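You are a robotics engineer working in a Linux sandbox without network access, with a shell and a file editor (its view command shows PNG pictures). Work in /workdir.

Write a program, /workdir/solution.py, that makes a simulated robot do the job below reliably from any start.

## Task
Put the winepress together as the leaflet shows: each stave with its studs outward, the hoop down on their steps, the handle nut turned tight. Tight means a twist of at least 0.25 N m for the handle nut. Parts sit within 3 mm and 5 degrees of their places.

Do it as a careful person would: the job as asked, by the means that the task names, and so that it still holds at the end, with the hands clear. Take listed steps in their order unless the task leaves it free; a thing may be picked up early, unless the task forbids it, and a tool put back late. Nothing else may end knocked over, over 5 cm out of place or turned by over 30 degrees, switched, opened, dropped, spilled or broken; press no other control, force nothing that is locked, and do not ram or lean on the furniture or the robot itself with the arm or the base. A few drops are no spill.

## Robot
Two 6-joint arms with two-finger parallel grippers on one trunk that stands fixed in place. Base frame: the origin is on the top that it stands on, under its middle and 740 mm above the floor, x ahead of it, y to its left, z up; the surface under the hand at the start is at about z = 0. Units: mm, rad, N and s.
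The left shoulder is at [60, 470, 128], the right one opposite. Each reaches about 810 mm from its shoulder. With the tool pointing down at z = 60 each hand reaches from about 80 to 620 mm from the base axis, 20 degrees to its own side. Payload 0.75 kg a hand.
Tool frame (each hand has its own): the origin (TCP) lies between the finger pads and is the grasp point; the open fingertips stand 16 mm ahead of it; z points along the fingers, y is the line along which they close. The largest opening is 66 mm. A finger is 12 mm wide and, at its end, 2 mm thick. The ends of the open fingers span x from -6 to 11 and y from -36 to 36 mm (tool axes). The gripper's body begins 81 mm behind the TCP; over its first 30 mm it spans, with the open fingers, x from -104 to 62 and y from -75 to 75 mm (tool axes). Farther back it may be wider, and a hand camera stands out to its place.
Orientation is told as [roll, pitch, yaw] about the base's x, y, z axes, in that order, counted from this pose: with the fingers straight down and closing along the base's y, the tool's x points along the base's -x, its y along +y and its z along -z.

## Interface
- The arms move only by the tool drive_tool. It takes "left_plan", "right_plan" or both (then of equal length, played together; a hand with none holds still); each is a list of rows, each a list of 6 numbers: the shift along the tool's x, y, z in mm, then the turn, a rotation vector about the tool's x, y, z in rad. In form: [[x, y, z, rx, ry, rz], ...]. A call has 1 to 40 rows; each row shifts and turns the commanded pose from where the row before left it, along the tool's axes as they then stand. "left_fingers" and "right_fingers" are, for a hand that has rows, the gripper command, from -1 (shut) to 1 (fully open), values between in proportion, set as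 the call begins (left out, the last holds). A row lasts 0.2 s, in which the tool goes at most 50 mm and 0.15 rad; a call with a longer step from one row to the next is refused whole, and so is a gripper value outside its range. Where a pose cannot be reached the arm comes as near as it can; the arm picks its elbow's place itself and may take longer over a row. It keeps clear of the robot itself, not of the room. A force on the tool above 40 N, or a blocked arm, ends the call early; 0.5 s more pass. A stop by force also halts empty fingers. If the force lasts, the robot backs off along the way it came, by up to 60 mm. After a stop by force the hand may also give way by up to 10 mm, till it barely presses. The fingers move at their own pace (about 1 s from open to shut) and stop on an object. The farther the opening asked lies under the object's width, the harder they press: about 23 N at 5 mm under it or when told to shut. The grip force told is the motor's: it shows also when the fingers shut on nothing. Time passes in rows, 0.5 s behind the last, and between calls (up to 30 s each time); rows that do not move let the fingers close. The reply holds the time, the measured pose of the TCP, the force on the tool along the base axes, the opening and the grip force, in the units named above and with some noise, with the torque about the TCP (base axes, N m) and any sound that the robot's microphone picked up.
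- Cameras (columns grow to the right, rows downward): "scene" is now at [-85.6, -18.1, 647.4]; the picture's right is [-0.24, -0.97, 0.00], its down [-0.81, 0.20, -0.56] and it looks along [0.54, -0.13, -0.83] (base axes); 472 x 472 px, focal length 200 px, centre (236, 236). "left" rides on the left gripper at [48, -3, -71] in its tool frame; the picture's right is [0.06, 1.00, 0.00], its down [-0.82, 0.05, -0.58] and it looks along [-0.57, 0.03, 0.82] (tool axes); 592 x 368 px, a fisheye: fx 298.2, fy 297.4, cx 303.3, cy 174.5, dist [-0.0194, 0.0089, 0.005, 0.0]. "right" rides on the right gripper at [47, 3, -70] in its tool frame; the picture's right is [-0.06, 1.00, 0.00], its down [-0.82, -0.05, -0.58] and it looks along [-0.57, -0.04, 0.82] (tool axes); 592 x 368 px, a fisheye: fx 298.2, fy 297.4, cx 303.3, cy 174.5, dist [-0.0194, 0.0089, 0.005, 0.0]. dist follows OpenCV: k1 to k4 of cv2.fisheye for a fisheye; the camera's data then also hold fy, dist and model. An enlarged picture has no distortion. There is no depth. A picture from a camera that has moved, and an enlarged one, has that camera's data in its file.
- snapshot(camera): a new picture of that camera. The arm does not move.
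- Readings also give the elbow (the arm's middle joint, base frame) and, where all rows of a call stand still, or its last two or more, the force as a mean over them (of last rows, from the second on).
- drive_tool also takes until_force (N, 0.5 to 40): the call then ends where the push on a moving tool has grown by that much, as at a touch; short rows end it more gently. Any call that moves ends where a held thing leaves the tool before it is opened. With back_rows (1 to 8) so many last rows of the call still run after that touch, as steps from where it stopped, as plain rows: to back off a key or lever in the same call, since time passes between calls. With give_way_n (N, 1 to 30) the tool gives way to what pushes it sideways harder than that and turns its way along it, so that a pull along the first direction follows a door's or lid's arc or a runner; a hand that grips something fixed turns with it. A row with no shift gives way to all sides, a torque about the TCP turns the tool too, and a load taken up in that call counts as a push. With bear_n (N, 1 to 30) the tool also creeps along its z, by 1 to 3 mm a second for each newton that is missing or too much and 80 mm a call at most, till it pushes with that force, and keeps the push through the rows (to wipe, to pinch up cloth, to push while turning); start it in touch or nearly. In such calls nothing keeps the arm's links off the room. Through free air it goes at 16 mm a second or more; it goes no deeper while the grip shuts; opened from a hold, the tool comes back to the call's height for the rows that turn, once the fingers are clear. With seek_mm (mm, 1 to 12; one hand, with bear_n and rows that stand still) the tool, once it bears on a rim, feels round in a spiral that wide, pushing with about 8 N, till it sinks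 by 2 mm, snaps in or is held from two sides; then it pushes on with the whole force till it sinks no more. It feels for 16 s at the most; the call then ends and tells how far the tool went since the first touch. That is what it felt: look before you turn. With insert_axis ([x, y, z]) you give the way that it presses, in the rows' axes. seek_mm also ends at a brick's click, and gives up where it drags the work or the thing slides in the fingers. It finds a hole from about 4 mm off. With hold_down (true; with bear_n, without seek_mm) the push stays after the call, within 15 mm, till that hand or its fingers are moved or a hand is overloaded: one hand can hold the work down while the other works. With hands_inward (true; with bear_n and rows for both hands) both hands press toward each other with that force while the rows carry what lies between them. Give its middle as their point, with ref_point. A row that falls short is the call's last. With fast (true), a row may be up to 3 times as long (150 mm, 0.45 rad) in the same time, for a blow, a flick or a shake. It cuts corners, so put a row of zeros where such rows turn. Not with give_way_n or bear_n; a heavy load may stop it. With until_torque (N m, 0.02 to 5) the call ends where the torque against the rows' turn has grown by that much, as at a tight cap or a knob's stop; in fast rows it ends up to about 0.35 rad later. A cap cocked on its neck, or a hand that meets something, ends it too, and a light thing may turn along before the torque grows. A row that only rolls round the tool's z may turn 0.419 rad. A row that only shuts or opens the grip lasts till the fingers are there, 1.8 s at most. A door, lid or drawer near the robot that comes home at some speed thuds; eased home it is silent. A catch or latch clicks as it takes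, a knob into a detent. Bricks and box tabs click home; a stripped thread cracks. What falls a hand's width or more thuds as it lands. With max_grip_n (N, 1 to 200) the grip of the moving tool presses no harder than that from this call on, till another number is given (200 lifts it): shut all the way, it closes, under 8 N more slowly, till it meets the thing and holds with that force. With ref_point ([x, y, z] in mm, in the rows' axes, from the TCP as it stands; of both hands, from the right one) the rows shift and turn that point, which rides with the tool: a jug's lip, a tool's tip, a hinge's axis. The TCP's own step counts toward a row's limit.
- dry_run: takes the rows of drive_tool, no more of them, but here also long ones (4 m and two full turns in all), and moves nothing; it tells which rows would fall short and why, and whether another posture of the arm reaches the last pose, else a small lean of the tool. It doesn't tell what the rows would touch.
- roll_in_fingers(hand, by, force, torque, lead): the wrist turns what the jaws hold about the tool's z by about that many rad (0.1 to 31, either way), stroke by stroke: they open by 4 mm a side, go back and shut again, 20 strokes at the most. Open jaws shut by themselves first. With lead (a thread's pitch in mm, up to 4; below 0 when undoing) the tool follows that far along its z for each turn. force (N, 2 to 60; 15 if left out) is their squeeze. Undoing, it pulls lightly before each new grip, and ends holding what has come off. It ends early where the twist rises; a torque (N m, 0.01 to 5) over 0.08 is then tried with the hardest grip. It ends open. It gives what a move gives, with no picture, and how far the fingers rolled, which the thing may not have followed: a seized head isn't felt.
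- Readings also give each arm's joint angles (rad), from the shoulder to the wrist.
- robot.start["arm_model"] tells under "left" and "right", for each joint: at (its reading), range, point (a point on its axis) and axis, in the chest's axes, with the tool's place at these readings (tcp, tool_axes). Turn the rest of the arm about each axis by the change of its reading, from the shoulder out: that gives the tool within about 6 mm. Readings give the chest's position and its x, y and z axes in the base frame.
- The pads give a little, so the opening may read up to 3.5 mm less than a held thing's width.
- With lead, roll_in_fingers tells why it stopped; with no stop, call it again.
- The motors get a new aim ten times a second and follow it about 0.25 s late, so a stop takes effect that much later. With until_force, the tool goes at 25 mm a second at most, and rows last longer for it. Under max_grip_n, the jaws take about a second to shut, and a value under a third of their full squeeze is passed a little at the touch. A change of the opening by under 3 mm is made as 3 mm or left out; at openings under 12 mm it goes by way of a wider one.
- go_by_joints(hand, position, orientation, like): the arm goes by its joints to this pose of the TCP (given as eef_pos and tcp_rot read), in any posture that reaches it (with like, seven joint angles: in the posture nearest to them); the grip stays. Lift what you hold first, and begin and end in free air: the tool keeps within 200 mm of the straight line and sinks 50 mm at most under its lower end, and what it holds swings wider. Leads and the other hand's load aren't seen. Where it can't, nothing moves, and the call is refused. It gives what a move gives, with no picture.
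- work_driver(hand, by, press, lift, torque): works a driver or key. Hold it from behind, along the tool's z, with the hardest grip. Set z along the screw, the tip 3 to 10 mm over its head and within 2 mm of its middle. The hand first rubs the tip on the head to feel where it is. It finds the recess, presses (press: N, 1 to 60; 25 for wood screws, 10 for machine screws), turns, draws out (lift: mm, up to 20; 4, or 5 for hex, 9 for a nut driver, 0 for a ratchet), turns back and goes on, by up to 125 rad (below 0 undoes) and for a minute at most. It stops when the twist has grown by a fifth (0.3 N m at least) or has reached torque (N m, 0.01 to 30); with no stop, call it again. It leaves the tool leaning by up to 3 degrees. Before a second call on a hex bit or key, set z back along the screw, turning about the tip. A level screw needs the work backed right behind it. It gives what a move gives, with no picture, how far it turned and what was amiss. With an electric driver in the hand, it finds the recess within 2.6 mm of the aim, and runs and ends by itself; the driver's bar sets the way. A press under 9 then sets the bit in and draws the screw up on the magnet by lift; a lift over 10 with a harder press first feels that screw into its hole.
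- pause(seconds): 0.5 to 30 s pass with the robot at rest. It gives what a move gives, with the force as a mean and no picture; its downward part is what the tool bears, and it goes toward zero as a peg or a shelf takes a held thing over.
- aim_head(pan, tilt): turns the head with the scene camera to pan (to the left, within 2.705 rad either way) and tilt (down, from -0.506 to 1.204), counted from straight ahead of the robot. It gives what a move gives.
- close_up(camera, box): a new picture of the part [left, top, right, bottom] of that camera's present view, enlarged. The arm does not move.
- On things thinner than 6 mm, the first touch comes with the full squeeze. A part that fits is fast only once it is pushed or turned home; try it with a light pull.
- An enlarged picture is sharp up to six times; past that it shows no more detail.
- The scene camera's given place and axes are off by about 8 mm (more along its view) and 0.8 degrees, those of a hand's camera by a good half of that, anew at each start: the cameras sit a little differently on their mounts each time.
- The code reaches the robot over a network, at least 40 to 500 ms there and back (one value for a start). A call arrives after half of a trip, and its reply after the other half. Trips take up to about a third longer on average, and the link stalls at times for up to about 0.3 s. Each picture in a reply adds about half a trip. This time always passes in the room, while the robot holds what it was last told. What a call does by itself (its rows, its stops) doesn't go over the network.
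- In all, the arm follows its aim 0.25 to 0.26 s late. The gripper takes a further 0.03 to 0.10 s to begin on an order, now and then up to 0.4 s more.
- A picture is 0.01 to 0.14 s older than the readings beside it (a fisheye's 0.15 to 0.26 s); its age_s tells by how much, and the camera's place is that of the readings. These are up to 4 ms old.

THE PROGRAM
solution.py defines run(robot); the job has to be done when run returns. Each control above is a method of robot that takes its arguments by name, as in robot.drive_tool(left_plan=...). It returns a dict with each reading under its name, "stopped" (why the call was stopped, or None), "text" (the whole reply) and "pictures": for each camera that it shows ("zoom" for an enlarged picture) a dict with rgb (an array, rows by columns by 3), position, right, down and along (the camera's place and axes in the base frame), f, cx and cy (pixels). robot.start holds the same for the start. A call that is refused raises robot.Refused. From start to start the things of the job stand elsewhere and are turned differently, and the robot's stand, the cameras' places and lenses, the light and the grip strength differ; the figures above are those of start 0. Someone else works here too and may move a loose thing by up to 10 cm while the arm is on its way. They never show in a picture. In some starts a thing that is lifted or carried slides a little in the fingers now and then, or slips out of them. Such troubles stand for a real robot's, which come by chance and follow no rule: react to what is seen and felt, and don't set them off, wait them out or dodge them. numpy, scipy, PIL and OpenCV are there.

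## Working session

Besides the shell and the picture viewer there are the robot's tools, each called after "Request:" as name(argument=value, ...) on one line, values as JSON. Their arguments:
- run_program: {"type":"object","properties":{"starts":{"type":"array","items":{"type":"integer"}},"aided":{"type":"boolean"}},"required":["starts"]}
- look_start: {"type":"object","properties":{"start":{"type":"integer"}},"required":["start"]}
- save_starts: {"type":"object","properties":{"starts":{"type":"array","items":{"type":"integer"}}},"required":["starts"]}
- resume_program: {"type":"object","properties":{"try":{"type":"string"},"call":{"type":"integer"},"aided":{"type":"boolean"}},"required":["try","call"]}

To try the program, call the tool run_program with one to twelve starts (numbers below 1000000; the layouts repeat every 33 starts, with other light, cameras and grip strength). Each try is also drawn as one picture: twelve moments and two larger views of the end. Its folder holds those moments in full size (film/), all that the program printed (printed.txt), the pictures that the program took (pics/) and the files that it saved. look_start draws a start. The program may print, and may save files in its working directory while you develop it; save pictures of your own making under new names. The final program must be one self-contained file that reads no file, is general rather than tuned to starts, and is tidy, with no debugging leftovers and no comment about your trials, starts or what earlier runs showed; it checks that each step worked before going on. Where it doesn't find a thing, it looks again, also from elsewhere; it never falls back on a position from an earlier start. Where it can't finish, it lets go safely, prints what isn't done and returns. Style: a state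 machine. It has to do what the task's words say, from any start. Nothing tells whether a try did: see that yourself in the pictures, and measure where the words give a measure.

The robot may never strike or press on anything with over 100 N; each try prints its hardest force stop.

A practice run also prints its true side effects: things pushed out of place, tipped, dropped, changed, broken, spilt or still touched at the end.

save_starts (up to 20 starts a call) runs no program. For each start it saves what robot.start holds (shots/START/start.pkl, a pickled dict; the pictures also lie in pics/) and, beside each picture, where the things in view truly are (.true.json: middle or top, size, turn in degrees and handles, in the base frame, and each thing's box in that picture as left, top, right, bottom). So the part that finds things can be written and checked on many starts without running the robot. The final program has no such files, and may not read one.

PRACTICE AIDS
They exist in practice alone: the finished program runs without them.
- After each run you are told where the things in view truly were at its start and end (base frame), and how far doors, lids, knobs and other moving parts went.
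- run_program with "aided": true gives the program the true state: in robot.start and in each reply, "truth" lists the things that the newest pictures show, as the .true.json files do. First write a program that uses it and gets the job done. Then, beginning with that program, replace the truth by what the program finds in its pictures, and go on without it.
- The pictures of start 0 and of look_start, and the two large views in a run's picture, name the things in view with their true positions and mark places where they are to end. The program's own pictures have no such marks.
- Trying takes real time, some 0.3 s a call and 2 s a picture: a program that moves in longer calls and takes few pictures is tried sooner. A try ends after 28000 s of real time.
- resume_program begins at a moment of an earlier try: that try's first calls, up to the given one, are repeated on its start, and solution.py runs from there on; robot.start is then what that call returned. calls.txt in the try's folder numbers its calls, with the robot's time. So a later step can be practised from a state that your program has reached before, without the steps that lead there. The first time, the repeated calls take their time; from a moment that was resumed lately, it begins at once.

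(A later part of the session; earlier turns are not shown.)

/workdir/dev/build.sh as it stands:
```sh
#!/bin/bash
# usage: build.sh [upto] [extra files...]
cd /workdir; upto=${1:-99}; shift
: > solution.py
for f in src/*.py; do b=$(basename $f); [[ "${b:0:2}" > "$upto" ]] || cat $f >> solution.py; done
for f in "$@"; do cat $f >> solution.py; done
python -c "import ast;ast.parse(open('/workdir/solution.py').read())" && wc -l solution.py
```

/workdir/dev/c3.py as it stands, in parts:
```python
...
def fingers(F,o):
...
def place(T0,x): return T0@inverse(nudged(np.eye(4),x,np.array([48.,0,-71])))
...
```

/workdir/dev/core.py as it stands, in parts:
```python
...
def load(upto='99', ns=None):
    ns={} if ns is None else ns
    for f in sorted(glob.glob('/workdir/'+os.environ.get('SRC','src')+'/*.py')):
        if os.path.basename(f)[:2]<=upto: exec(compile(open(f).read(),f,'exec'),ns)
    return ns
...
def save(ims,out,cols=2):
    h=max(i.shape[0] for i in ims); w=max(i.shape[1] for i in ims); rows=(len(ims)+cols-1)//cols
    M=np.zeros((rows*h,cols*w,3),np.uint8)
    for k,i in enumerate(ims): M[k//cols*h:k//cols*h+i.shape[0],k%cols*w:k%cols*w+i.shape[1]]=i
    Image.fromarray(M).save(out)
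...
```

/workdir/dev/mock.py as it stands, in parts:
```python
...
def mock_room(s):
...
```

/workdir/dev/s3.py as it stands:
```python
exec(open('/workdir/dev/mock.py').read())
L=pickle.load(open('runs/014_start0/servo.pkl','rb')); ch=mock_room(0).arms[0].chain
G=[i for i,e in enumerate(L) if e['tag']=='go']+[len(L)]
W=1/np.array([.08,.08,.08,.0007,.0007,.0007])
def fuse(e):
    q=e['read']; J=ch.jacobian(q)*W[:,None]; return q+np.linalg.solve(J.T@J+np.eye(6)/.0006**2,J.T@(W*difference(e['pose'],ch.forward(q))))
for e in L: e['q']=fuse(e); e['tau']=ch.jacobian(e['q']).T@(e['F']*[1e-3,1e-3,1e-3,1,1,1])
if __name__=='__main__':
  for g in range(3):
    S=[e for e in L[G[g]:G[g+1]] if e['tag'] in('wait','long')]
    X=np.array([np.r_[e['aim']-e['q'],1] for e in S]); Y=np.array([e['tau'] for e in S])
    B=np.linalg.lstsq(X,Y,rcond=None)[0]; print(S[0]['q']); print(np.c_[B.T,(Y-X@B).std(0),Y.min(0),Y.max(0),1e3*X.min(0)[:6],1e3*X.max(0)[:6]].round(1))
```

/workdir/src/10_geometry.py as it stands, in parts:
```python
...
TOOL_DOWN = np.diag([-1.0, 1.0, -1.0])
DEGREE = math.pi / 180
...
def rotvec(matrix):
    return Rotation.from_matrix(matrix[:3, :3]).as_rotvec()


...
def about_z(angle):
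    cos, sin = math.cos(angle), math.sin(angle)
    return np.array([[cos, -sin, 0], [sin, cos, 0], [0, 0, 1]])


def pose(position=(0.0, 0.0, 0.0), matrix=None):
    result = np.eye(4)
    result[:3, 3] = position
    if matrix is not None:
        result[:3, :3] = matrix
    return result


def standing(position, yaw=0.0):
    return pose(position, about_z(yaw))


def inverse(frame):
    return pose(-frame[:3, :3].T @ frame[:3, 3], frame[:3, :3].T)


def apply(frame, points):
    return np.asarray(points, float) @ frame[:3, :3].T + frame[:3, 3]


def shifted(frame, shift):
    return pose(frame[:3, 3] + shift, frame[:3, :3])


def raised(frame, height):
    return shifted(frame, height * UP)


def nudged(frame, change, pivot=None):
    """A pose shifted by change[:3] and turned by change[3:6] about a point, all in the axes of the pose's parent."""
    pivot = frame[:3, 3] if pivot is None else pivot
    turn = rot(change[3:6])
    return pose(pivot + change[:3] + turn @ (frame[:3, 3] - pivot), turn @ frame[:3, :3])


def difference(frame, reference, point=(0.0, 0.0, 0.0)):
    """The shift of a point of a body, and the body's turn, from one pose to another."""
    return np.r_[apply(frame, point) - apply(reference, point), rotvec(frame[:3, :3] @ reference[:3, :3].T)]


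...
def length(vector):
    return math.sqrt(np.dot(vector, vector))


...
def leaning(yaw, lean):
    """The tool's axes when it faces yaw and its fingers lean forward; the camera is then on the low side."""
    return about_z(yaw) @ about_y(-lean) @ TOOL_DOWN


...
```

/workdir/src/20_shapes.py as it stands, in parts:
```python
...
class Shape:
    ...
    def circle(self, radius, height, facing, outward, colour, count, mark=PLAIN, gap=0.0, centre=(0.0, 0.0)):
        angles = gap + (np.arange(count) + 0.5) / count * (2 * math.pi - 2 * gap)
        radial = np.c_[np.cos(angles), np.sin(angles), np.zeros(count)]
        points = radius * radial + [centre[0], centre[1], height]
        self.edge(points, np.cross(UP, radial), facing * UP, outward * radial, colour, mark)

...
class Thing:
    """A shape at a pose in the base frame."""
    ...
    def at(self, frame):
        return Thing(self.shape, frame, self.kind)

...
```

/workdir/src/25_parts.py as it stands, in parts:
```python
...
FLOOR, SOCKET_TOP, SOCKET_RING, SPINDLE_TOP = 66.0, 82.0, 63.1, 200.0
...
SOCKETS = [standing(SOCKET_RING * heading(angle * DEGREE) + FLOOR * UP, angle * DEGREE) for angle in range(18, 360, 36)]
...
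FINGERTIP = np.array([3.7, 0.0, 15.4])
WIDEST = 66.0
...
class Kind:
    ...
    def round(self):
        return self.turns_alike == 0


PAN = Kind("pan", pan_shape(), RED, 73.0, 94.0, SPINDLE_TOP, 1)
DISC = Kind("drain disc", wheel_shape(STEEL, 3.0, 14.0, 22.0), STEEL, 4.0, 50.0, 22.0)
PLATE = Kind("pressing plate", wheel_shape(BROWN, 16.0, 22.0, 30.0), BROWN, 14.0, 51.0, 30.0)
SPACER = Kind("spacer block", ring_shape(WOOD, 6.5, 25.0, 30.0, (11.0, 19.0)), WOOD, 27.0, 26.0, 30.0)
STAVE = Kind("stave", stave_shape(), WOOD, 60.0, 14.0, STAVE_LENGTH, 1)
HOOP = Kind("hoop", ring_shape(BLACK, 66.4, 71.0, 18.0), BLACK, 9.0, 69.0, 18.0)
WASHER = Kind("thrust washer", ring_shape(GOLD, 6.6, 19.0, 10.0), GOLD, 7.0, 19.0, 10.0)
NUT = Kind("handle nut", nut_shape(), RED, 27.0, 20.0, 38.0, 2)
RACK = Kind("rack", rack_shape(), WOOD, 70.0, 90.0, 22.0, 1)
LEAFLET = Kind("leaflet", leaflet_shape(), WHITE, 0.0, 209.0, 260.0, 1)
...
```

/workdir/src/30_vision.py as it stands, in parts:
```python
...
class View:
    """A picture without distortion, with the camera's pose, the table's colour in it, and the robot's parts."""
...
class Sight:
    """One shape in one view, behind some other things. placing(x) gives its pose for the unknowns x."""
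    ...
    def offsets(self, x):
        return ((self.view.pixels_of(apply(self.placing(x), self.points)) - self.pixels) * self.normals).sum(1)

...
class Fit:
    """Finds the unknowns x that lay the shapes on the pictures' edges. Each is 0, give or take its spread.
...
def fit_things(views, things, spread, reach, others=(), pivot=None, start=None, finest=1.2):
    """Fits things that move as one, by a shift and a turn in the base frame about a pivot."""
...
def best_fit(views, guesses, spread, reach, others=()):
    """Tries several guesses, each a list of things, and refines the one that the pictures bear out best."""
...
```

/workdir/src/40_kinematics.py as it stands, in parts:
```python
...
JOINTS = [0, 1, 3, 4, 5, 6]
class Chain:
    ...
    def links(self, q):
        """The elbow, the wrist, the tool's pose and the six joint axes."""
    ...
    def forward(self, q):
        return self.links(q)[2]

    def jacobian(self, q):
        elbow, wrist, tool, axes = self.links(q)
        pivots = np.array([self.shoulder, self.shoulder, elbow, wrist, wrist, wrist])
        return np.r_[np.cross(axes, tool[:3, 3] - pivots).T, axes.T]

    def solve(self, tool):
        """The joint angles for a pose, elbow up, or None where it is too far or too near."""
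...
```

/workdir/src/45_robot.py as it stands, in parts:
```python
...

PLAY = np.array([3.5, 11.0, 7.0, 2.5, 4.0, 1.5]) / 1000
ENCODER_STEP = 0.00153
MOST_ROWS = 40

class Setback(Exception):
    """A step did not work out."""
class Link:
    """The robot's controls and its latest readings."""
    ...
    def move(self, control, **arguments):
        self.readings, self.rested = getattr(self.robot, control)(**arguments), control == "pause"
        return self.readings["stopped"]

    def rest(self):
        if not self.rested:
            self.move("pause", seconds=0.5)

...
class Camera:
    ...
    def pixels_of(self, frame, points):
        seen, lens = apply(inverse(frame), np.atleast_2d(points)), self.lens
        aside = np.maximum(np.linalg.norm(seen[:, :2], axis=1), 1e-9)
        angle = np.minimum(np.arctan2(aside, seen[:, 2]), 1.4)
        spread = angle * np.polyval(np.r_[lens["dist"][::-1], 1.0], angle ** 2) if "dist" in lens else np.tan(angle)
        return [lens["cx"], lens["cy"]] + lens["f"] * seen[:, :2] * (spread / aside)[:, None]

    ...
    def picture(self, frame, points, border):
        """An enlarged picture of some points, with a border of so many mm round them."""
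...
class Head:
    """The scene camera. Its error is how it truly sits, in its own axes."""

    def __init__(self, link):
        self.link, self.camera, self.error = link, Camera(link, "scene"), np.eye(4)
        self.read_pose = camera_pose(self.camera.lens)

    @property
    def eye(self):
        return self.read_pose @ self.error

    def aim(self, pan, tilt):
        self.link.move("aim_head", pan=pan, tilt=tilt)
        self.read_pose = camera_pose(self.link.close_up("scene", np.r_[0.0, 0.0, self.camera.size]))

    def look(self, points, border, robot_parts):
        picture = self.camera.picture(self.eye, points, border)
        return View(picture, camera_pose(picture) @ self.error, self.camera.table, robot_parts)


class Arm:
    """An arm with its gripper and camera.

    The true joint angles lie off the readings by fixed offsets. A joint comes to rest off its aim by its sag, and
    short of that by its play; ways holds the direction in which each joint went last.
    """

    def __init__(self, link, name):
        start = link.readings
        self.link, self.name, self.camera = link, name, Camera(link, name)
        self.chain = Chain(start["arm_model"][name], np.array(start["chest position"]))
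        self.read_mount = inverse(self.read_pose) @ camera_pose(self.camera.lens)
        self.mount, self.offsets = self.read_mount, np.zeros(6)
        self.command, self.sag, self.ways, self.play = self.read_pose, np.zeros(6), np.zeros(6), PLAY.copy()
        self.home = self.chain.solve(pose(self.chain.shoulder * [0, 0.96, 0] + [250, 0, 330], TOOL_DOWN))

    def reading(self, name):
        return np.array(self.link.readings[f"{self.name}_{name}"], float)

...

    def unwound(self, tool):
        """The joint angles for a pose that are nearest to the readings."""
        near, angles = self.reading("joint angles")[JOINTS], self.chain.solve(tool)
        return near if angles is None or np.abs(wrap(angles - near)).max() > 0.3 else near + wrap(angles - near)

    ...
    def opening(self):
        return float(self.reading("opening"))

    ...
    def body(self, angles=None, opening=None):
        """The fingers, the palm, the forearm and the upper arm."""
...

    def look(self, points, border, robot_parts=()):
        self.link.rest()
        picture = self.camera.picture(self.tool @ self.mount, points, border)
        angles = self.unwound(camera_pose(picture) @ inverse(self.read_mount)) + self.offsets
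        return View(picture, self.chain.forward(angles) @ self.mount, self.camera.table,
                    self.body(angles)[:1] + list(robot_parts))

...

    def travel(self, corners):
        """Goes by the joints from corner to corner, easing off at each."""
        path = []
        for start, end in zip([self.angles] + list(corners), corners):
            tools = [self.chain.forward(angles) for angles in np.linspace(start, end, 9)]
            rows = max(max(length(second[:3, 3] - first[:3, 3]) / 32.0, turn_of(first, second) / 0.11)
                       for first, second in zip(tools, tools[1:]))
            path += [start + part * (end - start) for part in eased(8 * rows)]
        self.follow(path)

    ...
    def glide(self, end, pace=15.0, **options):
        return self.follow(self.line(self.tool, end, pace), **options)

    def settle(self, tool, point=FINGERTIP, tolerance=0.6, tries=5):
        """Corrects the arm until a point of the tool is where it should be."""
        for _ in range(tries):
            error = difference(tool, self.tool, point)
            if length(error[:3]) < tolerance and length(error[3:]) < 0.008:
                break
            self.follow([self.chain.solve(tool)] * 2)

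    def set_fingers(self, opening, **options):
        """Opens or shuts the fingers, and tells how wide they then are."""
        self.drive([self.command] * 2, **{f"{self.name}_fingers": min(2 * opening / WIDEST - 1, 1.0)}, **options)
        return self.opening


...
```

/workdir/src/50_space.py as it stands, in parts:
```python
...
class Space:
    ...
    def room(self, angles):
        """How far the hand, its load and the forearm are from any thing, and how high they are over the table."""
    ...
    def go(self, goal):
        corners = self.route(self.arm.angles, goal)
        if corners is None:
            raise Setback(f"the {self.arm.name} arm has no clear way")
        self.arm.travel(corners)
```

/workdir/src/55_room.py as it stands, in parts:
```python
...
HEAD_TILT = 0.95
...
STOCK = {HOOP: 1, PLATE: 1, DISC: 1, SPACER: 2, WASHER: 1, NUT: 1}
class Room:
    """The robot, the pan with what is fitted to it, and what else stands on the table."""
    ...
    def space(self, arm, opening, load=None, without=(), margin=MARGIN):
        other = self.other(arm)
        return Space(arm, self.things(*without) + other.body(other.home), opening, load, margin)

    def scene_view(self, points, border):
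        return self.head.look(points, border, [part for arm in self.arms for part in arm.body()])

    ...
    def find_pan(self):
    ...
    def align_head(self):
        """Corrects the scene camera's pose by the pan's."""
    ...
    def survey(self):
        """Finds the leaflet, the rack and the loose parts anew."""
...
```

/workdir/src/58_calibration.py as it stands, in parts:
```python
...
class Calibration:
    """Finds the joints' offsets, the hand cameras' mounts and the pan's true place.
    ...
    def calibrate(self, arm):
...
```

```bash
cd /workdir; cat > dev/s4.py <<'EOF'
exec(open('/workdir/dev/s3.py').read().split("if __name__")[0])
D=[]
for g in range(3):
    S=L[G[g]:G[g+1]]; idx=[i for i,e in enumerate(S) if e['tag']=='wait' and i>4]
    D.append((ch.jacobian(S[0]['q'])*np.array([1e-3]*3+[1]*3)[:,None],np.array([S[i-2]['q'] for i in idx]),np.array([S[i]['aim'] for i in idx]),np.array([S[i]['q'] for i in idx])))
def res(p,mode):
    play=p[:6]/1e3; out=[]
    for g,(J,q,aim,q1) in enumerate(D):
        Jw=J*np.array([1,1,1,p[7],p[7],p[7]])[:,None]; H=Jw.T@Jw; A=np.linalg.solve(H+p[6]**2*np.eye(6),H)
        if mode==0: A=np.eye(6)
        if mode==2: A=np.eye(6)-np.linalg.matrix_power(np.eye(6)-A,4)
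        sag=p[8+6*g:][:6]/1e3; q=q.copy()
        for it in range(40):
            e=(aim-q)@A.T+sag; q+=0.5*(e-np.clip(e,-play,play))
        out.append((q-q1)*1e3)
    return np.array(out,dtype=object) if mode<0 else np.concatenate(out)
for mode in (0,1,2):
  for l,w in ((.05,.3),(.03,1))[:1+(mode>0)]:
    p=np.r_[3,9,6,2.5,4,2,l,w,np.tile([1,10,7,0,0,0],3)]
    o=least_squares(lambda p:res(p,mode).ravel(),p,loss='soft_l1',x_scale=np.r_[np.ones(6),.01,.1,np.ones(18)])
    r=res(o.x,mode); print(mode,round(o.cost),o.x[:6],o.x[6:8].round(3)); n=len(r)//3
    for g in range(3): print('   ',o.x[8+6*g:][:6],'rms',np.sqrt((r[g*n:][:n]**2).mean(0)))
EOF
python dev/s4.py
```

```text
0 607 [ 2.8  15.25  4.57  3.02  3.16  3.08] [0.58 3.71]
    [ 1.02 18.03  7.98 -1.5  -0.39  0.26] rms [0.74 3.5  1.57 0.96 1.93 1.64]
    [ 1.34 18.28 13.55  0.56  0.79 -1.94] rms [0.65 1.42 3.74 1.75 3.78 1.49]
    [-0.28 21.65 12.72  0.34 -1.02 -1.14] rms [0.6  1.17 3.8  2.2  4.67 1.61]
1 607 [ 2.8  15.26  4.57  3.02  2.69  3.08] [ 0.   -0.67]
    [ 1.02 18.05  7.98 -1.5  -0.51  0.26] rms [0.74 3.5  1.57 0.96 2.01 1.64]
    [ 1.34 18.27 13.58  0.56  0.12 -1.94] rms [0.65 1.41 3.74 1.76 3.67 1.49]
    [-0.28 21.64 12.68  0.33 -1.19 -1.14] rms [0.6  1.17 3.8  2.2  4.6  1.61]
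1 612 [ 2.73 14.55  3.61  2.78  2.27  2.91] [0.02 0.09]
    [ 1.01 17.44  8.34 -1.37 -0.11  0.22] rms [0.73 3.38 1.83 0.98 2.04 1.64]
    [ 1.33 18.32 11.7   0.61 -0.63 -1.79] rms [0.63 1.41 3.75 1.72 3.51 1.48]
    [-0.34 22.14 11.02  0.33 -0.73 -1.03] rms [0.6  1.15 3.84 2.22 4.63 1.63]
2 607 [ 2.8  15.25  4.57  3.01  3.01  3.08] [ 0.01 -1.09]
    [ 1.02 18.03  7.98 -1.49 -0.54  0.25] rms [0.74 3.5  1.57 0.96 1.95 1.64]
    [ 1.34 18.28 13.55  0.56  0.66 -1.94] rms [0.65 1.42 3.74 1.75 3.76 1.49]
    [-0.27 21.64 12.7   0.34 -1.21 -1.14] rms [0.6  1.17 3.8  2.2  4.65 1.61]
2 607 [ 2.81 15.25  4.57  3.01  3.02  3.08] [-0.01 -0.67]
    [ 1.03 18.03  7.98 -1.49 -0.54  0.27] rms [0.74 3.5  1.57 0.96 1.95 1.64]
    [ 1.34 18.28 13.55  0.56  0.66 -1.93] rms [0.65 1.42 3.74 1.75 3.76 1.49]
    [-0.27 21.65 12.72  0.34 -1.21 -1.14] rms [0.6  1.17 3.8  2.2  4.65 1.61]
```

```bash
cd /workdir; cat > dev/s5.py <<'EOF'
exec(open('/workdir/dev/s3.py').read().split("if __name__")[0])
S=L[G[2]:G[3]]; q0=S[0]['q']; np.set_printoptions(precision=0,floatmode='fixed')
f=lambda v:' '.join(f'{x:4.0f}' for x in v)
for e in S[:52]: print(e['tag'][0],'aim',f(1e3*(e['aim']-q0)[[1,2,4]]),'| q',f(1e3*(e['q']-q0)[[1,2,4]]),'| F',f(e['F'][[0,2]]),f([e['F'][4]*100]))
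EOF
python dev/s5.py
```

```text
g aim   -6   -8   -4 | q    0    0    0 | F    3    5   22
s aim   -4   -9   -8 | q    3   -0   -0 | F  -10   -2    7
w aim   -4   -9   -8 | q    3   -0   -0 | F  -10   -1   11
l aim   -4   -9   -8 | q    4   -0   -1 | F   -9   -2    9
l aim   -4   -9   -8 | q    4   -0   -1 | F   -9   -1    7
l aim   -4   -9   -8 | q    5   -1   -1 | F   -9   -1    7
s aim   -9   -9   -8 | q    4   -1   -5 | F    1    1    2
w aim   -9   -9   -8 | q    4   -0   -5 | F    0    1   -3
s aim   -3   -9   -8 | q    4    2  -10 | F    6    4   27
w aim   -3   -9   -8 | q    4    2  -10 | F    5    5   28
s aim  -13  -33    6 | q    4  -17   11 | F   -5   -3   -3
w aim  -13  -33    6 | q    4  -17    9 | F    6    2   25
s aim  -26  -33    4 | q    4  -18    8 | F   -0   -5  -22
w aim  -26  -33    4 | q    4  -19    9 | F   -1   -7  -25
s aim  -22  -33    4 | q    3  -14   -2 | F   23    5   30
w aim  -22  -33    4 | q    2  -14   -2 | F   18    4   25
s aim  -28  -28    4 | q    2   -9   -2 | F   22    4    8
w aim  -28  -28    4 | q    1   -9   -2 | F   22    3   11
s aim  -28  -28    4 | q    1   -9   -2 | F   21    2    9
w aim  -28  -28    4 | q    1   -9   -2 | F   20    2    6
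s aim  -28  -28   10 | q   -0   -8   -2 | F   22    3  -20
w aim  -28  -28   10 | q   -1   -7   -2 | F   21    3  -17
s aim  -38  -24    7 | q   -1  -15   16 | F    2   -6  -32
w aim  -38  -24    7 | q   -2  -16   16 | F    2   -5  -28
s aim  -38  -23   25 | q   -5  -10   19 | F   24    5   -8
w aim  -38  -23   25 | q   -5  -10   19 | F   21    3  -19
s aim  -33  -23   25 | q   -6   -1   17 | F   12    0  -13
w aim  -33  -23   25 | q   -7   -2   21 | F   -1   -5  -26
s aim  -24  -20   20 | q   -7   -2   18 | F    4    1   27
w aim  -24  -20   20 | q   -7   -2   18 | F    5    1   22
l aim  -24  -20   20 | q   -7   -2   18 | F    4    1   21
l aim  -24  -20   20 | q   -8   -2   18 | F    3    2   24
l aim  -24  -20   20 | q   -7   -2   18 | F    4    2   22
s aim  -24  -28   20 | q   -8  -11   23 | F   -5   -2   21
w aim  -24  -28   20 | q   -8  -12   23 | F   -1   -2   20
s aim  -24   -9   19 | q   -7   -2   23 | F   -0   -0  -27
w aim  -24   -9   19 | q   -7   -3   25 | F   -6   -3  -29
s aim  -17   -9   16 | q   -8   -2   25 | F   -8    0   19
w aim  -17   -9   16 | q   -8   -1   16 | F    6    5   31
s aim    5   -5   16 | q   13    1   20 | F  -10   -2  -23
w aim    5   -5   16 | q   14    1   19 | F    1    2   27
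s aim    5    4    3 | q   14    7   11 | F    2    4   25
w aim    5    4    3 | q   14    9    9 | F    3    4   24
s aim    5    1    4 | q   15   16    0 | F    8    3   25
w aim    5    1    4 | q   15   17   -0 | F    9    5   23
s aim    5    6   13 | q   14   22    7 | F    8    4   24
w aim    5    6   13 | q   15   22    7 | F    6    3   20
s aim    5    6   14 | q   15   22    7 | F    6    3   19
w aim    5    6   14 | q   15   23    9 | F   -3   -1  -27
s aim   17    1   15 | q   18   24    7 | F  -15   -3  -21
w aim   17    1   15 | q   24   15   18 | F  -20   -5  -27
s aim   17   16   15 | q   24   21   18 | F    2    4   -7
```

```bash
cd /workdir; cat > dev/s6.py <<'EOF'
exec(open('/workdir/dev/s3.py').read().split("if __name__")[0])
from scipy.optimize import differential_evolution
J=[];Q=[];A=[];Q1=[];GG=[]
for g in range(3):
    S=L[G[g]:G[g+1]]
    for i,e in enumerate(S):
        if e['tag']=='wait' and i>4: J.append(ch.jacobian(e['q'])*np.array([1e-3]*3+[1]*3)[:,None]); Q.append(S[i-2]['q']); A.append(e['aim']); Q1.append(e['q']); GG.append(g)
J,Q,A,Q1,GG=map(np.array,(J,Q,A,Q1,GG))
SAG=np.array([[1,16,8,-1.5,-.4,.3],[1.3,18.3,13.5,.6,.8,-1.9],[-.3,21.6,12.7,.3,-1,-1.1]])[GG]/1e3
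mv=lambda M,v:np.einsum('nij,nj->ni',M,v)
def sim(p,mode):
    lam,w,tp,tr=np.exp(p[:4]); play=p[4:10]/1e3; sag=SAG+np.r_[0,p[10:13][1],0,0,0,0]*0; sag=sag.copy(); sag[:,1]+=p[10:13][GG]/1e3; sag[:,2]+=p[13:16][GG]/1e3
    Jw=J*np.array([1,1,1,w,w,w])[:,None]; H=Jw.transpose(0,2,1)@Jw; M=np.linalg.solve(H+lam**2*np.eye(6),H)
    q=Q.copy()
    for t in range(14):
        a=q.copy()
        for it in range(10):
            e=mv(J,A-a); go=(np.linalg.norm(e[:,:3],axis=1)>tp)|(np.linalg.norm(e[:,3:],axis=1)>tr)
            if not go.any(): break
            a+=go[:,None]*mv(M,A-a)
        e=a-q+sag; q+=0.45*(e-np.clip(e,-play,play))
    return (q-Q1)*1e3
def cost(p): return np.sqrt(1+sim(p,0)**2).sum()*2-2*Q.size
b=[np.log([.003,.3]),np.log([.02,1.5]),np.log([1e-4,4e-3]),np.log([1e-3,4e-2]),(2,4),(7,17),(2,9),(.5,4),(.5,5),(.3,4)]+[(-6,6)]*6
o=differential_evolution(cost,b,maxiter=150,popsize=8,seed=1,polish=False,tol=1e-4)
print(o.fun/2,np.exp(o.x[:4]).round(5).tolist(),o.x[4:]); r=sim(o.x,0)
for g in range(3): print(np.sqrt((r[GG==g]**2).mean(0)))
EOF
time python dev/s6.py
```

```text
607.3252570418349 [0.00342, 0.15036, 0.00024, 0.00225] [ 2.8  15.13  4.53  3.02  3.02  3.12  1.91 -0.02  0.06 -0.02  0.03  0.01]
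[0.74 3.47 1.58 0.96 1.94 1.64]
[0.65 1.43 3.73 1.75 3.76 1.49]
[0.6  1.17 3.8  2.2  4.64 1.61]
real	0m10.820s
user	0m10.907s
sys	0m0.072s
```

```bash
cd /workdir; cat > dev/s7.py <<'EOF'
exec(open('/workdir/dev/s6.py').read().split("b=[np.log")[0])
p0=np.r_[np.log([.003,.15,1e-4,1e-3]),2.8,15.1,4.5,3,3,3,np.zeros(6)]
r=sim(p0,0)
for g in range(3):
    d=mv(J[GG==g],r[GG==g]); foot=d[:,:3]+np.cross(d[:,3:],[0,0,-.108]); R=about_z(.2)
    print(g,'tcp',np.sqrt(((d[:,:3]@R)**2).mean(0)),'foot',np.sqrt(((foot@R)**2).mean(0)),'rot',np.sqrt(((d[:,3:]@R)**2).mean(0)),'corr24',np.corrcoef(r[GG==g][:,2],r[GG==g][:,4])[0,1].round(2),'corr35',np.corrcoef(r[GG==g][:,3],r[GG==g][:,5])[0,1].round(2))
best=[]
for l in (.005,.01,.02,.03,.05,.08,.12):
  for w in (.03,.06,.1,.2,.3,.5,1):
    for tp in (3e-4,5e-4,1e-3,2e-3,3e-3):
      for tr in (.003,.005,.01,.02,.05):
        for pl in (1,.7):
          p=p0.copy(); p[:4]=np.log([l,w,tp,tr]); p[6:10]*=pl; best.append((round(cost(p)/2),l,w,tp,tr,pl))
print(sorted(best)[:5],cost(p0)/2)
EOF
time python dev/s7.py
```

```text
0 tcp [0.47 0.23 1.04] foot [0.61 0.29 1.04] rot [0.99 3.63 1.56] corr24 -0.45 corr35 -0.48
1 tcp [0.62 0.43 1.15] foot [1.02 0.57 1.15] rot [1.74 3.95 1.69] corr24 -0.62 corr35 -0.5
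2 tcp [0.59 0.41 1.11] foot [0.91 0.54 1.11] rot [1.8  3.17 1.42] corr24 -0.73 corr35 -0.67
[(613, 0.005, 0.06, 0.0003, 0.003, 1), (613, 0.005, 0.06, 0.0003, 0.005, 1), (613, 0.005, 0.06, 0.0003, 0.01, 1), (613, 0.005, 0.06, 0.0003, 0.02, 1), (613, 0.005, 0.06, 0.0003, 0.05, 1)] 612.7755087373785
real	0m5.858s
user	0m5.950s
sys	0m0.072s
```

```bash
cd /workdir; python - <<'EOF'
s=open('src/45_robot.py').read()
s=s.replace('''PLAY = np.array([3.5, 11.0, 7.0, 2.5, 4.0, 1.5]) / 1000
ENCODER_STEP = 0.00153
''','''LEAST_STEP = np.array([0.8, 1.0, 1.2, 1.8, 1.8, 2.5]) / 1000
READING_NOISE = np.array([0.1, 0.1, 0.1, 0.0008, 0.0008, 0.0008])
JOINT_NOISE = 0.0006
''')
s=s.replace('''    The true joint angles lie off the readings by fixed offsets. A joint comes to rest off its aim by its sag, and
    short of that by its play; ways holds the direction in which each joint went last.
''','''    The true joint angles lie off the readings by fixed offsets. A joint comes to rest off its aim by its sag, and
    short of that by its play. Ways holds the direction in which each joint went last, and bias what is left over.
''')
s=s.replace('''        self.command, self.sag, self.ways, self.play = self.read_pose, np.zeros(6), np.zeros(6), PLAY.copy()
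''','''        self.command, self.adrift, self.ways, self.bias = self.read_pose, True, np.zeros(6), np.zeros(6)
''')
a=s.index('    def unwound'); b=s.index('    @property\n    def tool')
s=s[:a]+'''    @property
    def angles(self):
        """The true joint angles, from the joints' readings and the finer reading of the tool's pose."""
        read = self.reading("joint angles")[JOINTS]
        slope = self.chain.jacobian(read) / READING_NOISE[:, None]
        error = difference(self.read_pose, self.chain.forward(read)) / READING_NOISE
        return read + np.linalg.solve(slope.T @ slope + np.eye(6) / JOINT_NOISE ** 2, slope.T @ error) + self.offsets

'''+s[b:]
a=s.index('    def look(self, points, border, robot_parts=()):'); b=s.index('    def travel')
s=s[:a]+'''    def look(self, points, border):
        self.link.rest()
        eye = self.tool @ self.mount
        return View(self.camera.picture(eye, points, border), eye, self.camera.table, self.body()[:1])

    def slack(self, angles):
        """Where the joints come to rest, counted from their aims. The shoulder's sag and play grow with the reach."""
        _, wrist, tool, _ = self.chain.links(angles)
        reach = length((0.5 * (wrist + tool[:3, 3]) - self.chain.shoulder)[:2])
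        sag, play = np.array([[0, 0.037 * reach, 11, 0, 0, 0], [2.7, 0.028 * reach, 4.2, 2.2, 2.2, 2.2]]) / 1000
        return sag - self.ways * play + self.bias

    def aim_for(self, angles):
        return self.chain.forward(angles - self.offsets - self.slack(angles))

    def lose_track(self):
        """The robot has changed the commanded pose by itself, to about where the tool is."""
        self.adrift, self.ways, self.bias = True, np.array([0.0, 1.0, 1.0, 0.0, 0.0, 0.0]), np.zeros(6)
        self.command = self.aim_for(self.angles)

    def regain_track(self):
        """Commands the present pose outright, in free air."""
        self.command = self.aim_for(self.angles)
        orientation = Rotation.from_matrix(self.command[:3, :3] @ TOOL_DOWN).as_euler("xyz")
        try:
            self.link.move("go_by_joints", hand=self.name, position=self.command[:3, 3].tolist(),
                           orientation=orientation.tolist(), like=self.reading("joint angles").tolist())
            self.adrift = False
        except self.link.robot.Refused:
            pass

    def drive(self, commands, **options):
        """Plays some commanded poses, and tells why the robot stopped, if it did."""
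        for first in range(0, len(commands), MOST_ROWS):
            rows = []
            for command in commands[first:first + MOST_ROWS]:
                step, self.command = inverse(self.command) @ command, command
                rows.append(np.r_[step[:3, 3], rotvec(step)].tolist())
            stopped = self.link.move("drive_tool", **{f"{self.name}_plan": rows}, **options)
            if stopped or "now the measured one" in self.link.readings["text"]:
                self.lose_track()
                return stopped or "the arm fell short"
        return None

    def follow(self, path, touching=False, **options):
        """Goes through some joint angles, each joint aimed beyond its play. Only a touching move may be stopped."""
        anchor, commands = self.angles, []
        for angles in path:
            moved = np.abs(angles - anchor) > LEAST_STEP
            self.ways, anchor = np.where(moved, np.sign(angles - anchor), self.ways), np.where(moved, angles, anchor)
            commands.append(self.aim_for(anchor))
        stopped = self.drive(commands, **options)
        if touching:
            return stopped
        if stopped:
            raise Setback(f"the {self.name} arm was stopped: {stopped}")
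        self.bias += self.angles - anchor
        return None

'''+s[b:]
s=s.replace('''easing off at each."""
        path = []''','''easing off at each."""
        if self.adrift:
            self.regain_track()
        path = []''')
open('src/45_robot.py','w').write(s)
EOF
cat > src/60_holds.py <<'EOF'
# ---------------------------------------------------------------- choosing how to move a part

STANDOFF = 45.0
WORK_GAP = 3.0
LEANS = (0, 15, -15, 25, -25, 35, -35, 45)


class Hold:
    """A way to hold a part: its pose in the tool's frame, its width between the fingers, and their opening."""

    def __init__(self, point, yaw, lean, width, spare=16.0, cost=0.0):
        axes = leaning(yaw * DEGREE, lean * DEGREE)
        self.pose = inverse(pose(np.array(point) - axes @ FINGERTIP, axes))
        self.width, self.opening, self.cost = width, min(width + spare, WIDEST), cost + (lean / 12) ** 2

    def tool_for(self, frame):
        return frame @ inverse(self.pose)


def holds_at(point, yaws, width, **options):
    return [Hold(point, yaw, lean, width, **options) for yaw in yaws for lean in LEANS]


HOLDS = {DISC: holds_at((0, 0, 10), [0], 28.0, spare=24.0), PLATE: holds_at((0, 0, 22), [0], 44.0, spare=22.0),
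         SPACER: holds_at((0, 0, 15), [0], 50.0), WASHER: holds_at((0, 0, 4.5), [0], 38.0, spare=20.0),
         HOOP: holds_at((68.7, 0, 7), [90, -90], 4.6), NUT: holds_at((0, 0, 29), [0, 180], 14.0, spare=20.0),
         STAVE: holds_at((-2.5, 0, 96), [90, -90], 7.0, spare=14.0)}


def turned_every_way(frame):
    return [frame @ standing([0, 0, 0], yaw * DEGREE) for yaw in range(0, 360, 15)]


class Place:
    """Where a part is taken or left: the poses that will do, and how far it goes straight up or down there."""

    def __init__(self, frames, stroke, most_slide=0.0):
        self.frames, self.stroke, self.most_slide = frames, stroke, most_slide


class Stop:
    """An arm's stop at a place: the part's pose, and how far it slides down after the fingers let go."""

    def __init__(self, arm, hold, frame, stroke, slide, cost):
        self.arm, self.hold, self.frame, self.stroke, self.slide, self.cost = arm, hold, frame, stroke, slide, cost


def backed_off(tool, distance=STANDOFF):
    return tool @ pose([0, 0, -distance])


def strain(arm, angles):
    """How awkward a posture is: stretched out, with the wrist nearly straight, or much twisted."""
    bend = angles[2] - arm.chain.crook
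    return (12 * max(1.0 - bend, 0)) ** 2 / 4 + (5 * max(0.9 - angles[4], 0)) ** 2 + (angles[3] / 0.6) ** 2 \
        + (angles[5] / 1.6) ** 2


def best_stop(space, hold, place):
    """The easiest stop with a hold at a place, or None if the arm cannot work there."""
    arm, candidates = space.arm, []
    for frame in place.frames:
        postures = [arm.reach(tool) for tool in (hold.tool_for(frame), backed_off(hold.tool_for(frame)),
                                                 hold.tool_for(raised(frame, place.stroke)))]
        if all(angles is not None for angles in postures):
            candidates.append((max(strain(arm, angles) for angles in postures), frame, postures[2]))
    for cost, frame, above in sorted(candidates, key=lambda candidate: candidate[0]):
        for slide in np.arange(0.0, place.most_slide + 1, 5.0):
            tool = hold.tool_for(raised(frame, slide))
            postures = (arm.reach(tool), arm.reach(backed_off(tool, STANDOFF / 2)), arm.reach(backed_off(tool)), above)
            if all(angles is not None and (space.room(angles) > [WORK_GAP, 1.5]).all() for angles in postures):
                return Stop(arm, hold, frame, place.stroke, slide, cost + hold.cost / 2 + slide / 6)
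    return None


class Mover:
    """Chooses the arm and the hold for moving a part, by way of a rest on the table if no hold serves both ends."""

    def __init__(self, room, part):
        self.room, self.part = room, part
        self.spaces = {(arm, opening): room.space(arm, opening, without=[part])
                       for arm in room.arms for opening in {hold.opening for hold in HOLDS[part.kind]}}

    def at_rest(self, frame):
        return Place(turned_every_way(frame) if self.part.kind.round else [frame], 40.0)

    def stops(self, place, ways=None):
        ways = ways or itertools.product(self.room.arms, HOLDS[self.part.kind])
        found = {(arm, hold): best_stop(self.spaces[arm, hold.opening], hold, place) for arm, hold in ways}
        return {way: stop for way, stop in found.items() if stop}

    @staticmethod
    def cheapest(first, second):
        pairs = [(first[way].cost + second[way].cost, first[way], second[way]) for way in first if way in second]
        return min(pairs, key=lambda pair: pair[0], default=(math.inf, None, None))

    def rests(self):
        """Free spots on the table between the arms, the roomiest first."""
        things, spots = self.room.things(self.part), []
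        for x, y in itertools.product(range(110, 480, 35), range(-245, 250, 35)):
            there = self.part.at(standing([x, y, 0]))
            gap = min(there.gap(thing, 90.0) for thing in things)
            if gap > 25:
                spots.append((0.15 * math.hypot(x - 200, y) - gap, [x, y, 0.0]))
        return [spot for _, spot in sorted(spots)]

    def choose(self, target):
        """The stops at which to take the part and to leave it, and whether that is at its target."""
        taking, leaving = self.stops(self.at_rest(self.part.pose)), self.stops(target)
        best = self.cheapest(taking, leaving) + (True,)
        if best[0] > HANDING_OVER and taking and leaving:
            for spot in self.rests()[:6]:
                for yaw in (0.0,) if self.part.kind.round else np.arange(0, 2 * math.pi, math.pi / 4):
                    resting = self.stops(self.at_rest(standing(spot, yaw)), taking.keys() | leaving.keys())
                    cost, take, leave = self.cheapest(taking, resting)
                    cost += self.cheapest(resting, leaving)[0] + HANDING_OVER
                    if cost < best[0]:
                        best = (cost, take, leave, False)
        if best[1] is None:
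            raise Setback(f"no arm can take the {self.part.kind.name} to its place")
        return best[1:]


HANDING_OVER = 25.0


EOF
cat > dev/t_plan.py <<'EOF'
exec(open('/workdir/dev/mock.py').read())
def lean(h): return round(np.degrees(np.arctan2(-h.pose[0,2],-h.pose[2,2]))) if True else 0
for s in map(int,sys.argv[1:]):
    t0=time.time(); room=mock_room(s); P=room.pan.pose; z=FLOOR; out=[]
    def do(part,place):
        for k in range(3):
            try: take,leave,final=Mover(room,part).choose(place)
            except Setback as e: out.append('FAIL'); room.loose.remove(part); return
            out.append(f"{take.arm.name[0].upper() if final else take.arm.name[0]}{lean(take.hold)}:{take.cost:.0f}/{leave.cost:.0f}"+(f"s{leave.slide:.0f}" if leave.slide else '')+('' if final else '>'))
            part.pose=leave.frame
            if final: room.loose.remove(part); room.fitted.append(part); return
    for k in (DISC,PLATE,SPACER,SPACER):
        ps=[p for p in room.loose if p.kind is k]
        if ps: do(ps[0],Place(turned_every_way(raised(P,z)),SPINDLE_TOP+10-z,50.))
        z+=k.height
    out.append('|')
    for i in (4,5,3,6,2,7,1,8,0,9):
        ps=[p for p in room.loose if p.kind is STAVE]
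        if ps: do(min(ps,key=lambda p:length(p.pose[:3,3]-P[:3,3])),Place([P@SOCKETS[i]],35.))
    out.append('|')
    for p in [p for p in room.loose if p.kind is HOOP]: do(p,Place(turned_every_way(raised(P,FLOOR+90)),55.,10.))
    print(s,' '.join(out).replace('> ','>'),round(time.time()-t0))
EOF
python dev/t_plan.py 0 12 29 11
```

```text
0 R0:0/7s40 R0:0/2s5 R0:0/1 R0:0/1 | R-35:13/6 l15:1/2>R0:1/0 l15:1/1>R0:0/1 l0:0/1>R0:1/1 l0:0/0>R0:0/0 l0:0/1>R15:1/2 l0:0/0>R0:0/0 l0:2/0>R15:1/9 l0:0/0>R15:1/1 l0:0/0>R15:1/3 | FAIL 20
12 R25:5/8s35 R25:5/3 R25:5/2 R25:4/2 | L0:0/0 L0:0/0 L0:0/0 L15:2/1 L0:0/1 L0:1/7 L0:1/0 L-15:1/3 L0:1/0 L0:1/1 | FAIL 3
29 L25:3/10s35 R25:5/4 R25:5/4 R25:3/4 | l0:2/0>R25:3/5 L-25:3/9 l0:2/0>R15:1/4 L25:5/2 l0:2/0>R15:1/3 L-15:1/4 L25:4/7 L0:1/11 L25:4/2 L15:2/4 | FAIL 8
11 L15:1/7s40 L45:14/10 L35:7/6 r0:0/0>L0:0/0 | L-15:1/2 L0:1/1 L0:1/4 L0:1/0 L0:1/2 L0:1/0 L0:1/0 L0:1/1 L0:1/0 L0:1/0 | FAIL 3
```

```bash
cd /workdir; python - <<'EOF'
s=open('src/60_holds.py').read()
s=s.replace('range(0, 360, 15)]','range(0, 360, 12)]').replace('place.most_slide + 1, 5.0','place.most_slide + 1, 4.0').replace('holds_at((68.7, 0, 7), [90, -90], 4.6)','holds_at((68.7, 0, 9), [90, -90], 4.6, spare=12.0)')
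s=s.replace('\n\nHANDING_OVER = 25.0\n\n','\n').replace('WORK_GAP = 3.0\n','WORK_GAP = 3.0\nHANDING_OVER = 25.0\n')
open('src/60_holds.py','w').write(s.rstrip('\n')+'\n\n\n')
EOF
cat > src/65_errand.py <<'EOF'
# ---------------------------------------------------------------- moving a part

AT_REST = (10.0, 10.0, 3.0, 0.005, 0.005, 0.12)
IN_HAND = (4.0, 0.8, 4.0, 0.04, 0.1, 0.03)


class Errand:
    """One part's way, in one hand, from where it rests to another place."""

    def __init__(self, room, part, take, leave):
        self.room, self.part, self.take, self.leave = room, part, take, leave
        self.arm, self.hold = take.arm, take.hold
        self.load = None

    def posture(self, tool):
        angles = self.arm.chain.solve(tool)
        if angles is None:
            raise Setback(f"the {self.arm.name} arm cannot reach that far")
        return angles

    def approach(self):
        """Brings the open fingers over the part, and finds it anew with the hand's camera."""
        arm, part = self.arm, self.part
        part.pose = self.take.frame
        arm.set_fingers(self.hold.opening)
        self.room.space(arm, self.hold.opening).go(self.posture(backed_off(self.hold.tool_for(part.pose))))
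        for _ in range(3):
            guesses = [[part.at(shifted(part.pose, [x, y, 0]))] for x, y in ((0, 0), (7, 0), (-7, 0), (0, 7), (0, -7))]
            fit = best_fit([arm.look(part.points, 15.0)], guesses, AT_REST, 8.0, self.room.things(part))
            note("seen", fit, difference(fit.pose, part.pose, part.shape.middle))
            if fit.support < 0.5:
                break
            moved, part.pose = length(fit.pose[:3, 3] - part.pose[:3, 3]), fit.pose
            arm.glide(backed_off(self.hold.tool_for(part.pose)))
            if moved < 8:
                return
        raise Setback(f"the {part.kind.name} is not where it was")

    def grasp(self):
        arm, tool = self.arm, self.hold.tool_for(self.part.pose)
        arm.glide(backed_off(tool, 4.0))
        arm.settle(tool, tolerance=1.3, tries=3)
        width = arm.set_fingers(0.0)
        note("grasp", None, np.r_[difference(arm.tool, tool, FINGERTIP)], width)
        if not -4.5 < width - self.hold.width < 2.0:
            raise Setback(f"the fingers did not close on the {self.part.kind.name}")
        self.load = self.part.at(inverse(arm.tool) @ self.part.pose)
        self.room.loose.remove(self.part)
        arm.glide(raised(arm.tool, self.take.stroke), 10.0)

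    @property
    def held(self):
        return self.load.at(self.arm.tool @ self.load.pose)

    def examine(self):
        """Finds how the part sits in the fingers."""
        arm, tool, guess = self.arm, self.arm.tool, self.load.pose
        views = [arm.look(self.held.points, 12.0), self.room.scene_view(self.held.points, 15.0)]
        sights = [Sight(view, self.part.shape, lambda x: tool @ nudged(guess, x, FINGERTIP),
                        self.room.things() + view.robot_parts) for view in views]
        fit = Fit(sights[:1], IN_HAND, 4.0)
        other = Fit(sights[1:], IN_HAND, 6.0, fit.x)
        self.load.pose = inverse(tool) @ fit.pose
        note("held", fit, difference(self.load.pose, self.hold.pose, apply(inverse(self.hold.pose), FINGERTIP)), np.sqrt(np.diag(fit.covariance)) * [1, 1, 1, 57, 57, 57])
        note("scene", other, difference(other.pose, fit.pose))

    def tool_for(self, frame):
        return frame @ inverse(self.load.pose)

    def carry(self):
        above = self.tool_for(raised(self.leave.frame, self.leave.stroke))
        self.room.space(self.arm, self.hold.width, self.load).go(self.posture(above))

    def release(self):
        arm = self.arm
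        arm.set_fingers(self.hold.opening)
        self.load = None
        arm.glide(backed_off(arm.tool))


EOF
cat > dev/dbg.py <<'EOF'
import pickle,time,os
from PIL import Image
np.set_printoptions(precision=1,suppress=True,linewidth=170)
NOTE=[0]
def drawfit(view,fits,scale=1.0):
    im=cv2.resize(np.clip(view.rgb,0,255).astype(np.uint8),None,fx=scale,fy=scale,interpolation=cv2.INTER_CUBIC)
    for f in fits:
      for s in f.sights:
        if s.view is not view or not len(s.points): continue
        u=(view.pixels_of(apply(s.placing(f.x),s.points))+0.5)*scale-0.5
        for p,h in zip(u,s.hits): cv2.circle(im,(int(round(p[0]*8)),int(round(p[1]*8))),8,(0,255,0) if h>0.4 else (0,120,255),-1,cv2.LINE_AA,3)
    return im
def note(tag,fit,d=None,*more):
    NOTE[0]+=1
    if fit is not None:
        for k,v in enumerate({id(s.view):s.view for s in fit.sights}.values()): Image.fromarray(drawfit(v,[fit])).save(f'n{NOTE[0]:03d}_{tag}{k or ""}.jpg',quality=92)
    print(NOTE[0],tag,'' if fit is None else f'{fit.support:.2f}/{fit.samples}','' if d is None else np.array(d)*([1,1,1,57.3,57.3,57.3] if len(d)==6 else 1),*more)
def boot(robot):
    room=Room(robot)
    for a in room.arms: a.travel([a.home])
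    room.head.aim(0.0,HEAD_TILT); room.find_pan(); room.survey(); cal=Calibration(room)
    for a in room.arms: cal.calibrate(a); room.space(a,WIDEST).go(a.home)
    room.align_head(); room.survey(); return room
def dump(room,name):
    pickle.dump(dict(arms=[{k:getattr(a,k) for k in('read_mount','mount','offsets','command','adrift','ways','bias')} for a in room.arms],cams=[(c.lens,c.table) for c in (room.head.camera,room.arms[0].camera,room.arms[1].camera)],
      head=(room.head.error,room.head.read_pose),start=room.link.robot.start,pan=room.pan.pose,**{k:[(t.kind.name,t.pose) for t in getattr(room,k)] for k in('furniture','fitted','loose')}),open(name,'wb'))
def restore(robot,name):
    d=pickle.load(open(name,'rb')); now=robot.start; robot.start=d['start']; room=Room(robot); room.link.readings=now; room.link.rest=Link.rest.__get__(room.link); room.link.rested=False; room.link.rest()
    for a,v in zip(room.arms,d['arms']): a.__dict__.update(v)
    for c,v in zip((room.head.camera,room.arms[0].camera,room.arms[1].camera),d['cams']): c.lens,c.table=v
    room.head.error,room.head.read_pose=d['head']; room.pan=Thing(PAN.shape,d['pan'],PAN); K={k.name:k for k in (*STOCK,STAVE,RACK,LEAFLET)}
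    for k in('furniture','fitted','loose'): setattr(room,k,[Thing(K[n].shape,p,K[n]) for n,p in d[k]])
    return room
EOF
cat > dev/e3.py <<'EOF'
def run(robot):
    room=boot(robot); dump(room,'boot.pkl'); print('BOOT',room.link.readings['clock']); P=room.pan.pose
    part=min([p for p in room.loose if p.kind is STAVE],key=lambda p:length(p.pose[:3,3]-P[:3,3]))
    take,leave,final=Mover(room,part).choose(Place([P@SOCKETS[4]],35.))
    e=Errand(room,part,take,leave); e.approach(); e.grasp(); e.examine(); e.carry(); e.examine(); arm=e.arm
    T=e.tool_for(raised(leave.frame,21)); arm.glide(T); foot=e.load.pose[:3,3]
    for k in range(5):
        print('err',difference(arm.tool,T,foot)*[1,1,1,57,57,57]); arm.settle(T,foot,0.3,1)
    e.examine(); v=arm.look(room.pan.points,5.); f=fit_things([v],[room.pan],(3,3,3,.01,.01,.01),3.,[e.held]); note('pan',f,f.x)
    dump(room,'hover.pkl'); pickle.dump((e.load.pose,HOLDS[STAVE].index(e.hold)),open('load.pkl','wb'))
EOF
sed -i 's/^        print(arm.name, "mount".*$/        note("mount", fit, fit.x)/; s/^        print(arm.name, "pan".*$/        note("pan", fit, difference(fit.pose, pan.pose, PAN.shape.middle))/' src/58_calibration.py
dev/build.sh 65 dev/dbg.py dev/e3.py
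```

```text
1641 solution.py
```

Request:
run_program(starts=[12])

```text
start 12: the program ran to its end; ended at 167 s after 107 calls; force stops 0; side effects: fp stave10 is still touched; picture: runs/015_start12/film.png
truly, at the start (base frame, mm): press pan middle [215.0, 59.0, 100.0], turned 105.0 degrees; stave middle [395.0, 421.0, 62.0], turned -90.0 degrees; stave middle [395.0, 373.0, 62.0], turned -90.0 degrees; stave middle [395.0, 325.0, 62.0], turned -90.0 degrees; stave middle [395.0, 277.0, 62.0], turned -90.0 degrees; stave middle [395.0, 229.0, 62.0], turned -90.0 degrees; stave middle [345.0, 421.0, 62.0], turned -90.0 degrees; stave middle [345.0, 373.0, 62.0], turned -90.0 degrees; stave middle [345.0, 325.0, 62.0], turned -90.0 degrees; stave middle [345.0, 277.0, 62.0], turned -90.0 degrees; stave middle [345.0, 229.0, 62.0], turned -90.0 degrees; hoop middle [462.0, -181.0, 9.0], turned -77.0 degrees; drain disc middle [213.0, -164.0, 11.0], turned 4.0 degrees; pressing plate middle [143.0, -323.0, 15.0], turned -54.0 degrees; spacer block middle [326.0, -340.0, 15.0], turned -151.0 degrees; spacer block middle [441.0, -380.0, 15.0], turned -78.0 degrees
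truly, at the end (base frame, mm): press pan middle [215.0, 59.0, 100.0], turned 105.0 degrees; stave middle [395.0, 421.0, 62.0], turned -90.0 degrees; stave middle [395.0, 373.0, 62.0], turned -90.0 degrees; stave middle [394.0, 325.0, 62.0], turned -90.0 degrees; stave middle [394.0, 277.0, 62.0], turned -90.0 degrees; stave middle [394.0, 229.0, 62.0], turned -90.0 degrees; stave middle [345.0, 421.0, 62.0], turned -90.0 degrees; stave middle [345.0, 373.0, 62.0], turned -90.0 degrees; stave middle [344.0, 325.0, 62.0], turned -90.0 degrees; stave middle [344.0, 277.0, 62.0], turned -90.0 degrees; stave middle [147.0, 63.0, 140.0], turned 90.0 degrees; hoop middle [462.0, -181.0, 9.0], turned -77.0 degrees; drain disc middle [213.0, -164.0, 11.0], turned 4.0 degrees; pressing plate middle [143.0, -323.0, 15.0], turned -54.0 degrees; spacer block middle [326.0, -340.0, 15.0], turned -151.0 degrees; spacer block middle [441.0, -380.0, 15.0], turned -78.0 degrees
1 mount 0.96/147 [-6.7  0.9  3.9 -0.2  0.1 -0.1]
2 pan 0.92/572 [-13.9  13.8  -2.2   2.2   0.1   0.3]
3 pan 0.80/635 [-3.2  0.  -2.7 -0.1  0.5 -0.6]
4 pan 0.80/628 [ 0.4  0.1  0.1 -0.1  0.1  0.1]
5 pan 0.89/591 [ 0.2 -0.8  0.9 -0.   0.1 -0.1]
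6 pan 0.92/575 [-0.4  0.1 -0.1  0.1  0.3  0. ]
7 mount 0.97/147 [ 3.2  0.2 -5.5 -0.4  0.1  0.1]
8 pan 0.92/556 [-13.4   9.    3.4   1.1  -0.8   2.2]
9 pan 0.83/653 [ 1.  -3.1 -1.1 -0.2 -0.7 -0.5]
10 pan 0.83/624 [-0.7 -0.   0.2 -0.1 -0.2  0.1]
11 pan 0.87/644 [ 0.3 -0.2  0.1 -0.  -0.   0. ]
12 pan 0.90/615 [ 0.6  0.2 -0.  -0.1 -0.  -0.1]
BOOT 118.6
13 seen 0.62/128 [-0.  -1.3 -0.1 -0.1  0.6 -2.3]
14 grasp  [ 0.1 -0.4 -0.7 -0.   0.1  0.2] 6.1
15 held 0.35/108 [-3.5  1.7 -3.2 -0.6  1.9  2.4] [1.  0.2 2.1 0.2 0.5 0.9]
16 scene 0.80/139 [ 1.6  0.8 -1.5  1.1 -0.1  2.8]
17 held 0.46/110 [-3.9  3.  -3.9  0.1  2.5  3.5] [0.9 0.2 1.3 0.2 0.6 0.8]
18 scene 0.92/50 [-0.8 -0.8 -0.2 -1.9 -0.2  2.6]
err [ 0.6  0.5  0.2 -0.1 -0.1 -0.1]
err [ 1.3  0.8 -1.8  0.3 -0.3 -0.1]
err [-0.7  0.2 -1.1  0.3  0.1 -0.1]
err [-0.6 -1.2  0.3 -0.1  0.  -0.1]
err [-0.8 -0.9  0.3 -0.2  0.3  0.2]
19 held 0.50/81 [-3.1  3.3 -5.6  0.6  1.9  4.4] [1.2 0.2 2.3 0.3 0.7 1. ]
20 scene 0.87/47 [-0.6 -1.1 -1.8 -1.8  0.3  2.6]
21 pan 0.97/427 [ 0.5 -0.2  0.   0.2  0.2  0. ]
```

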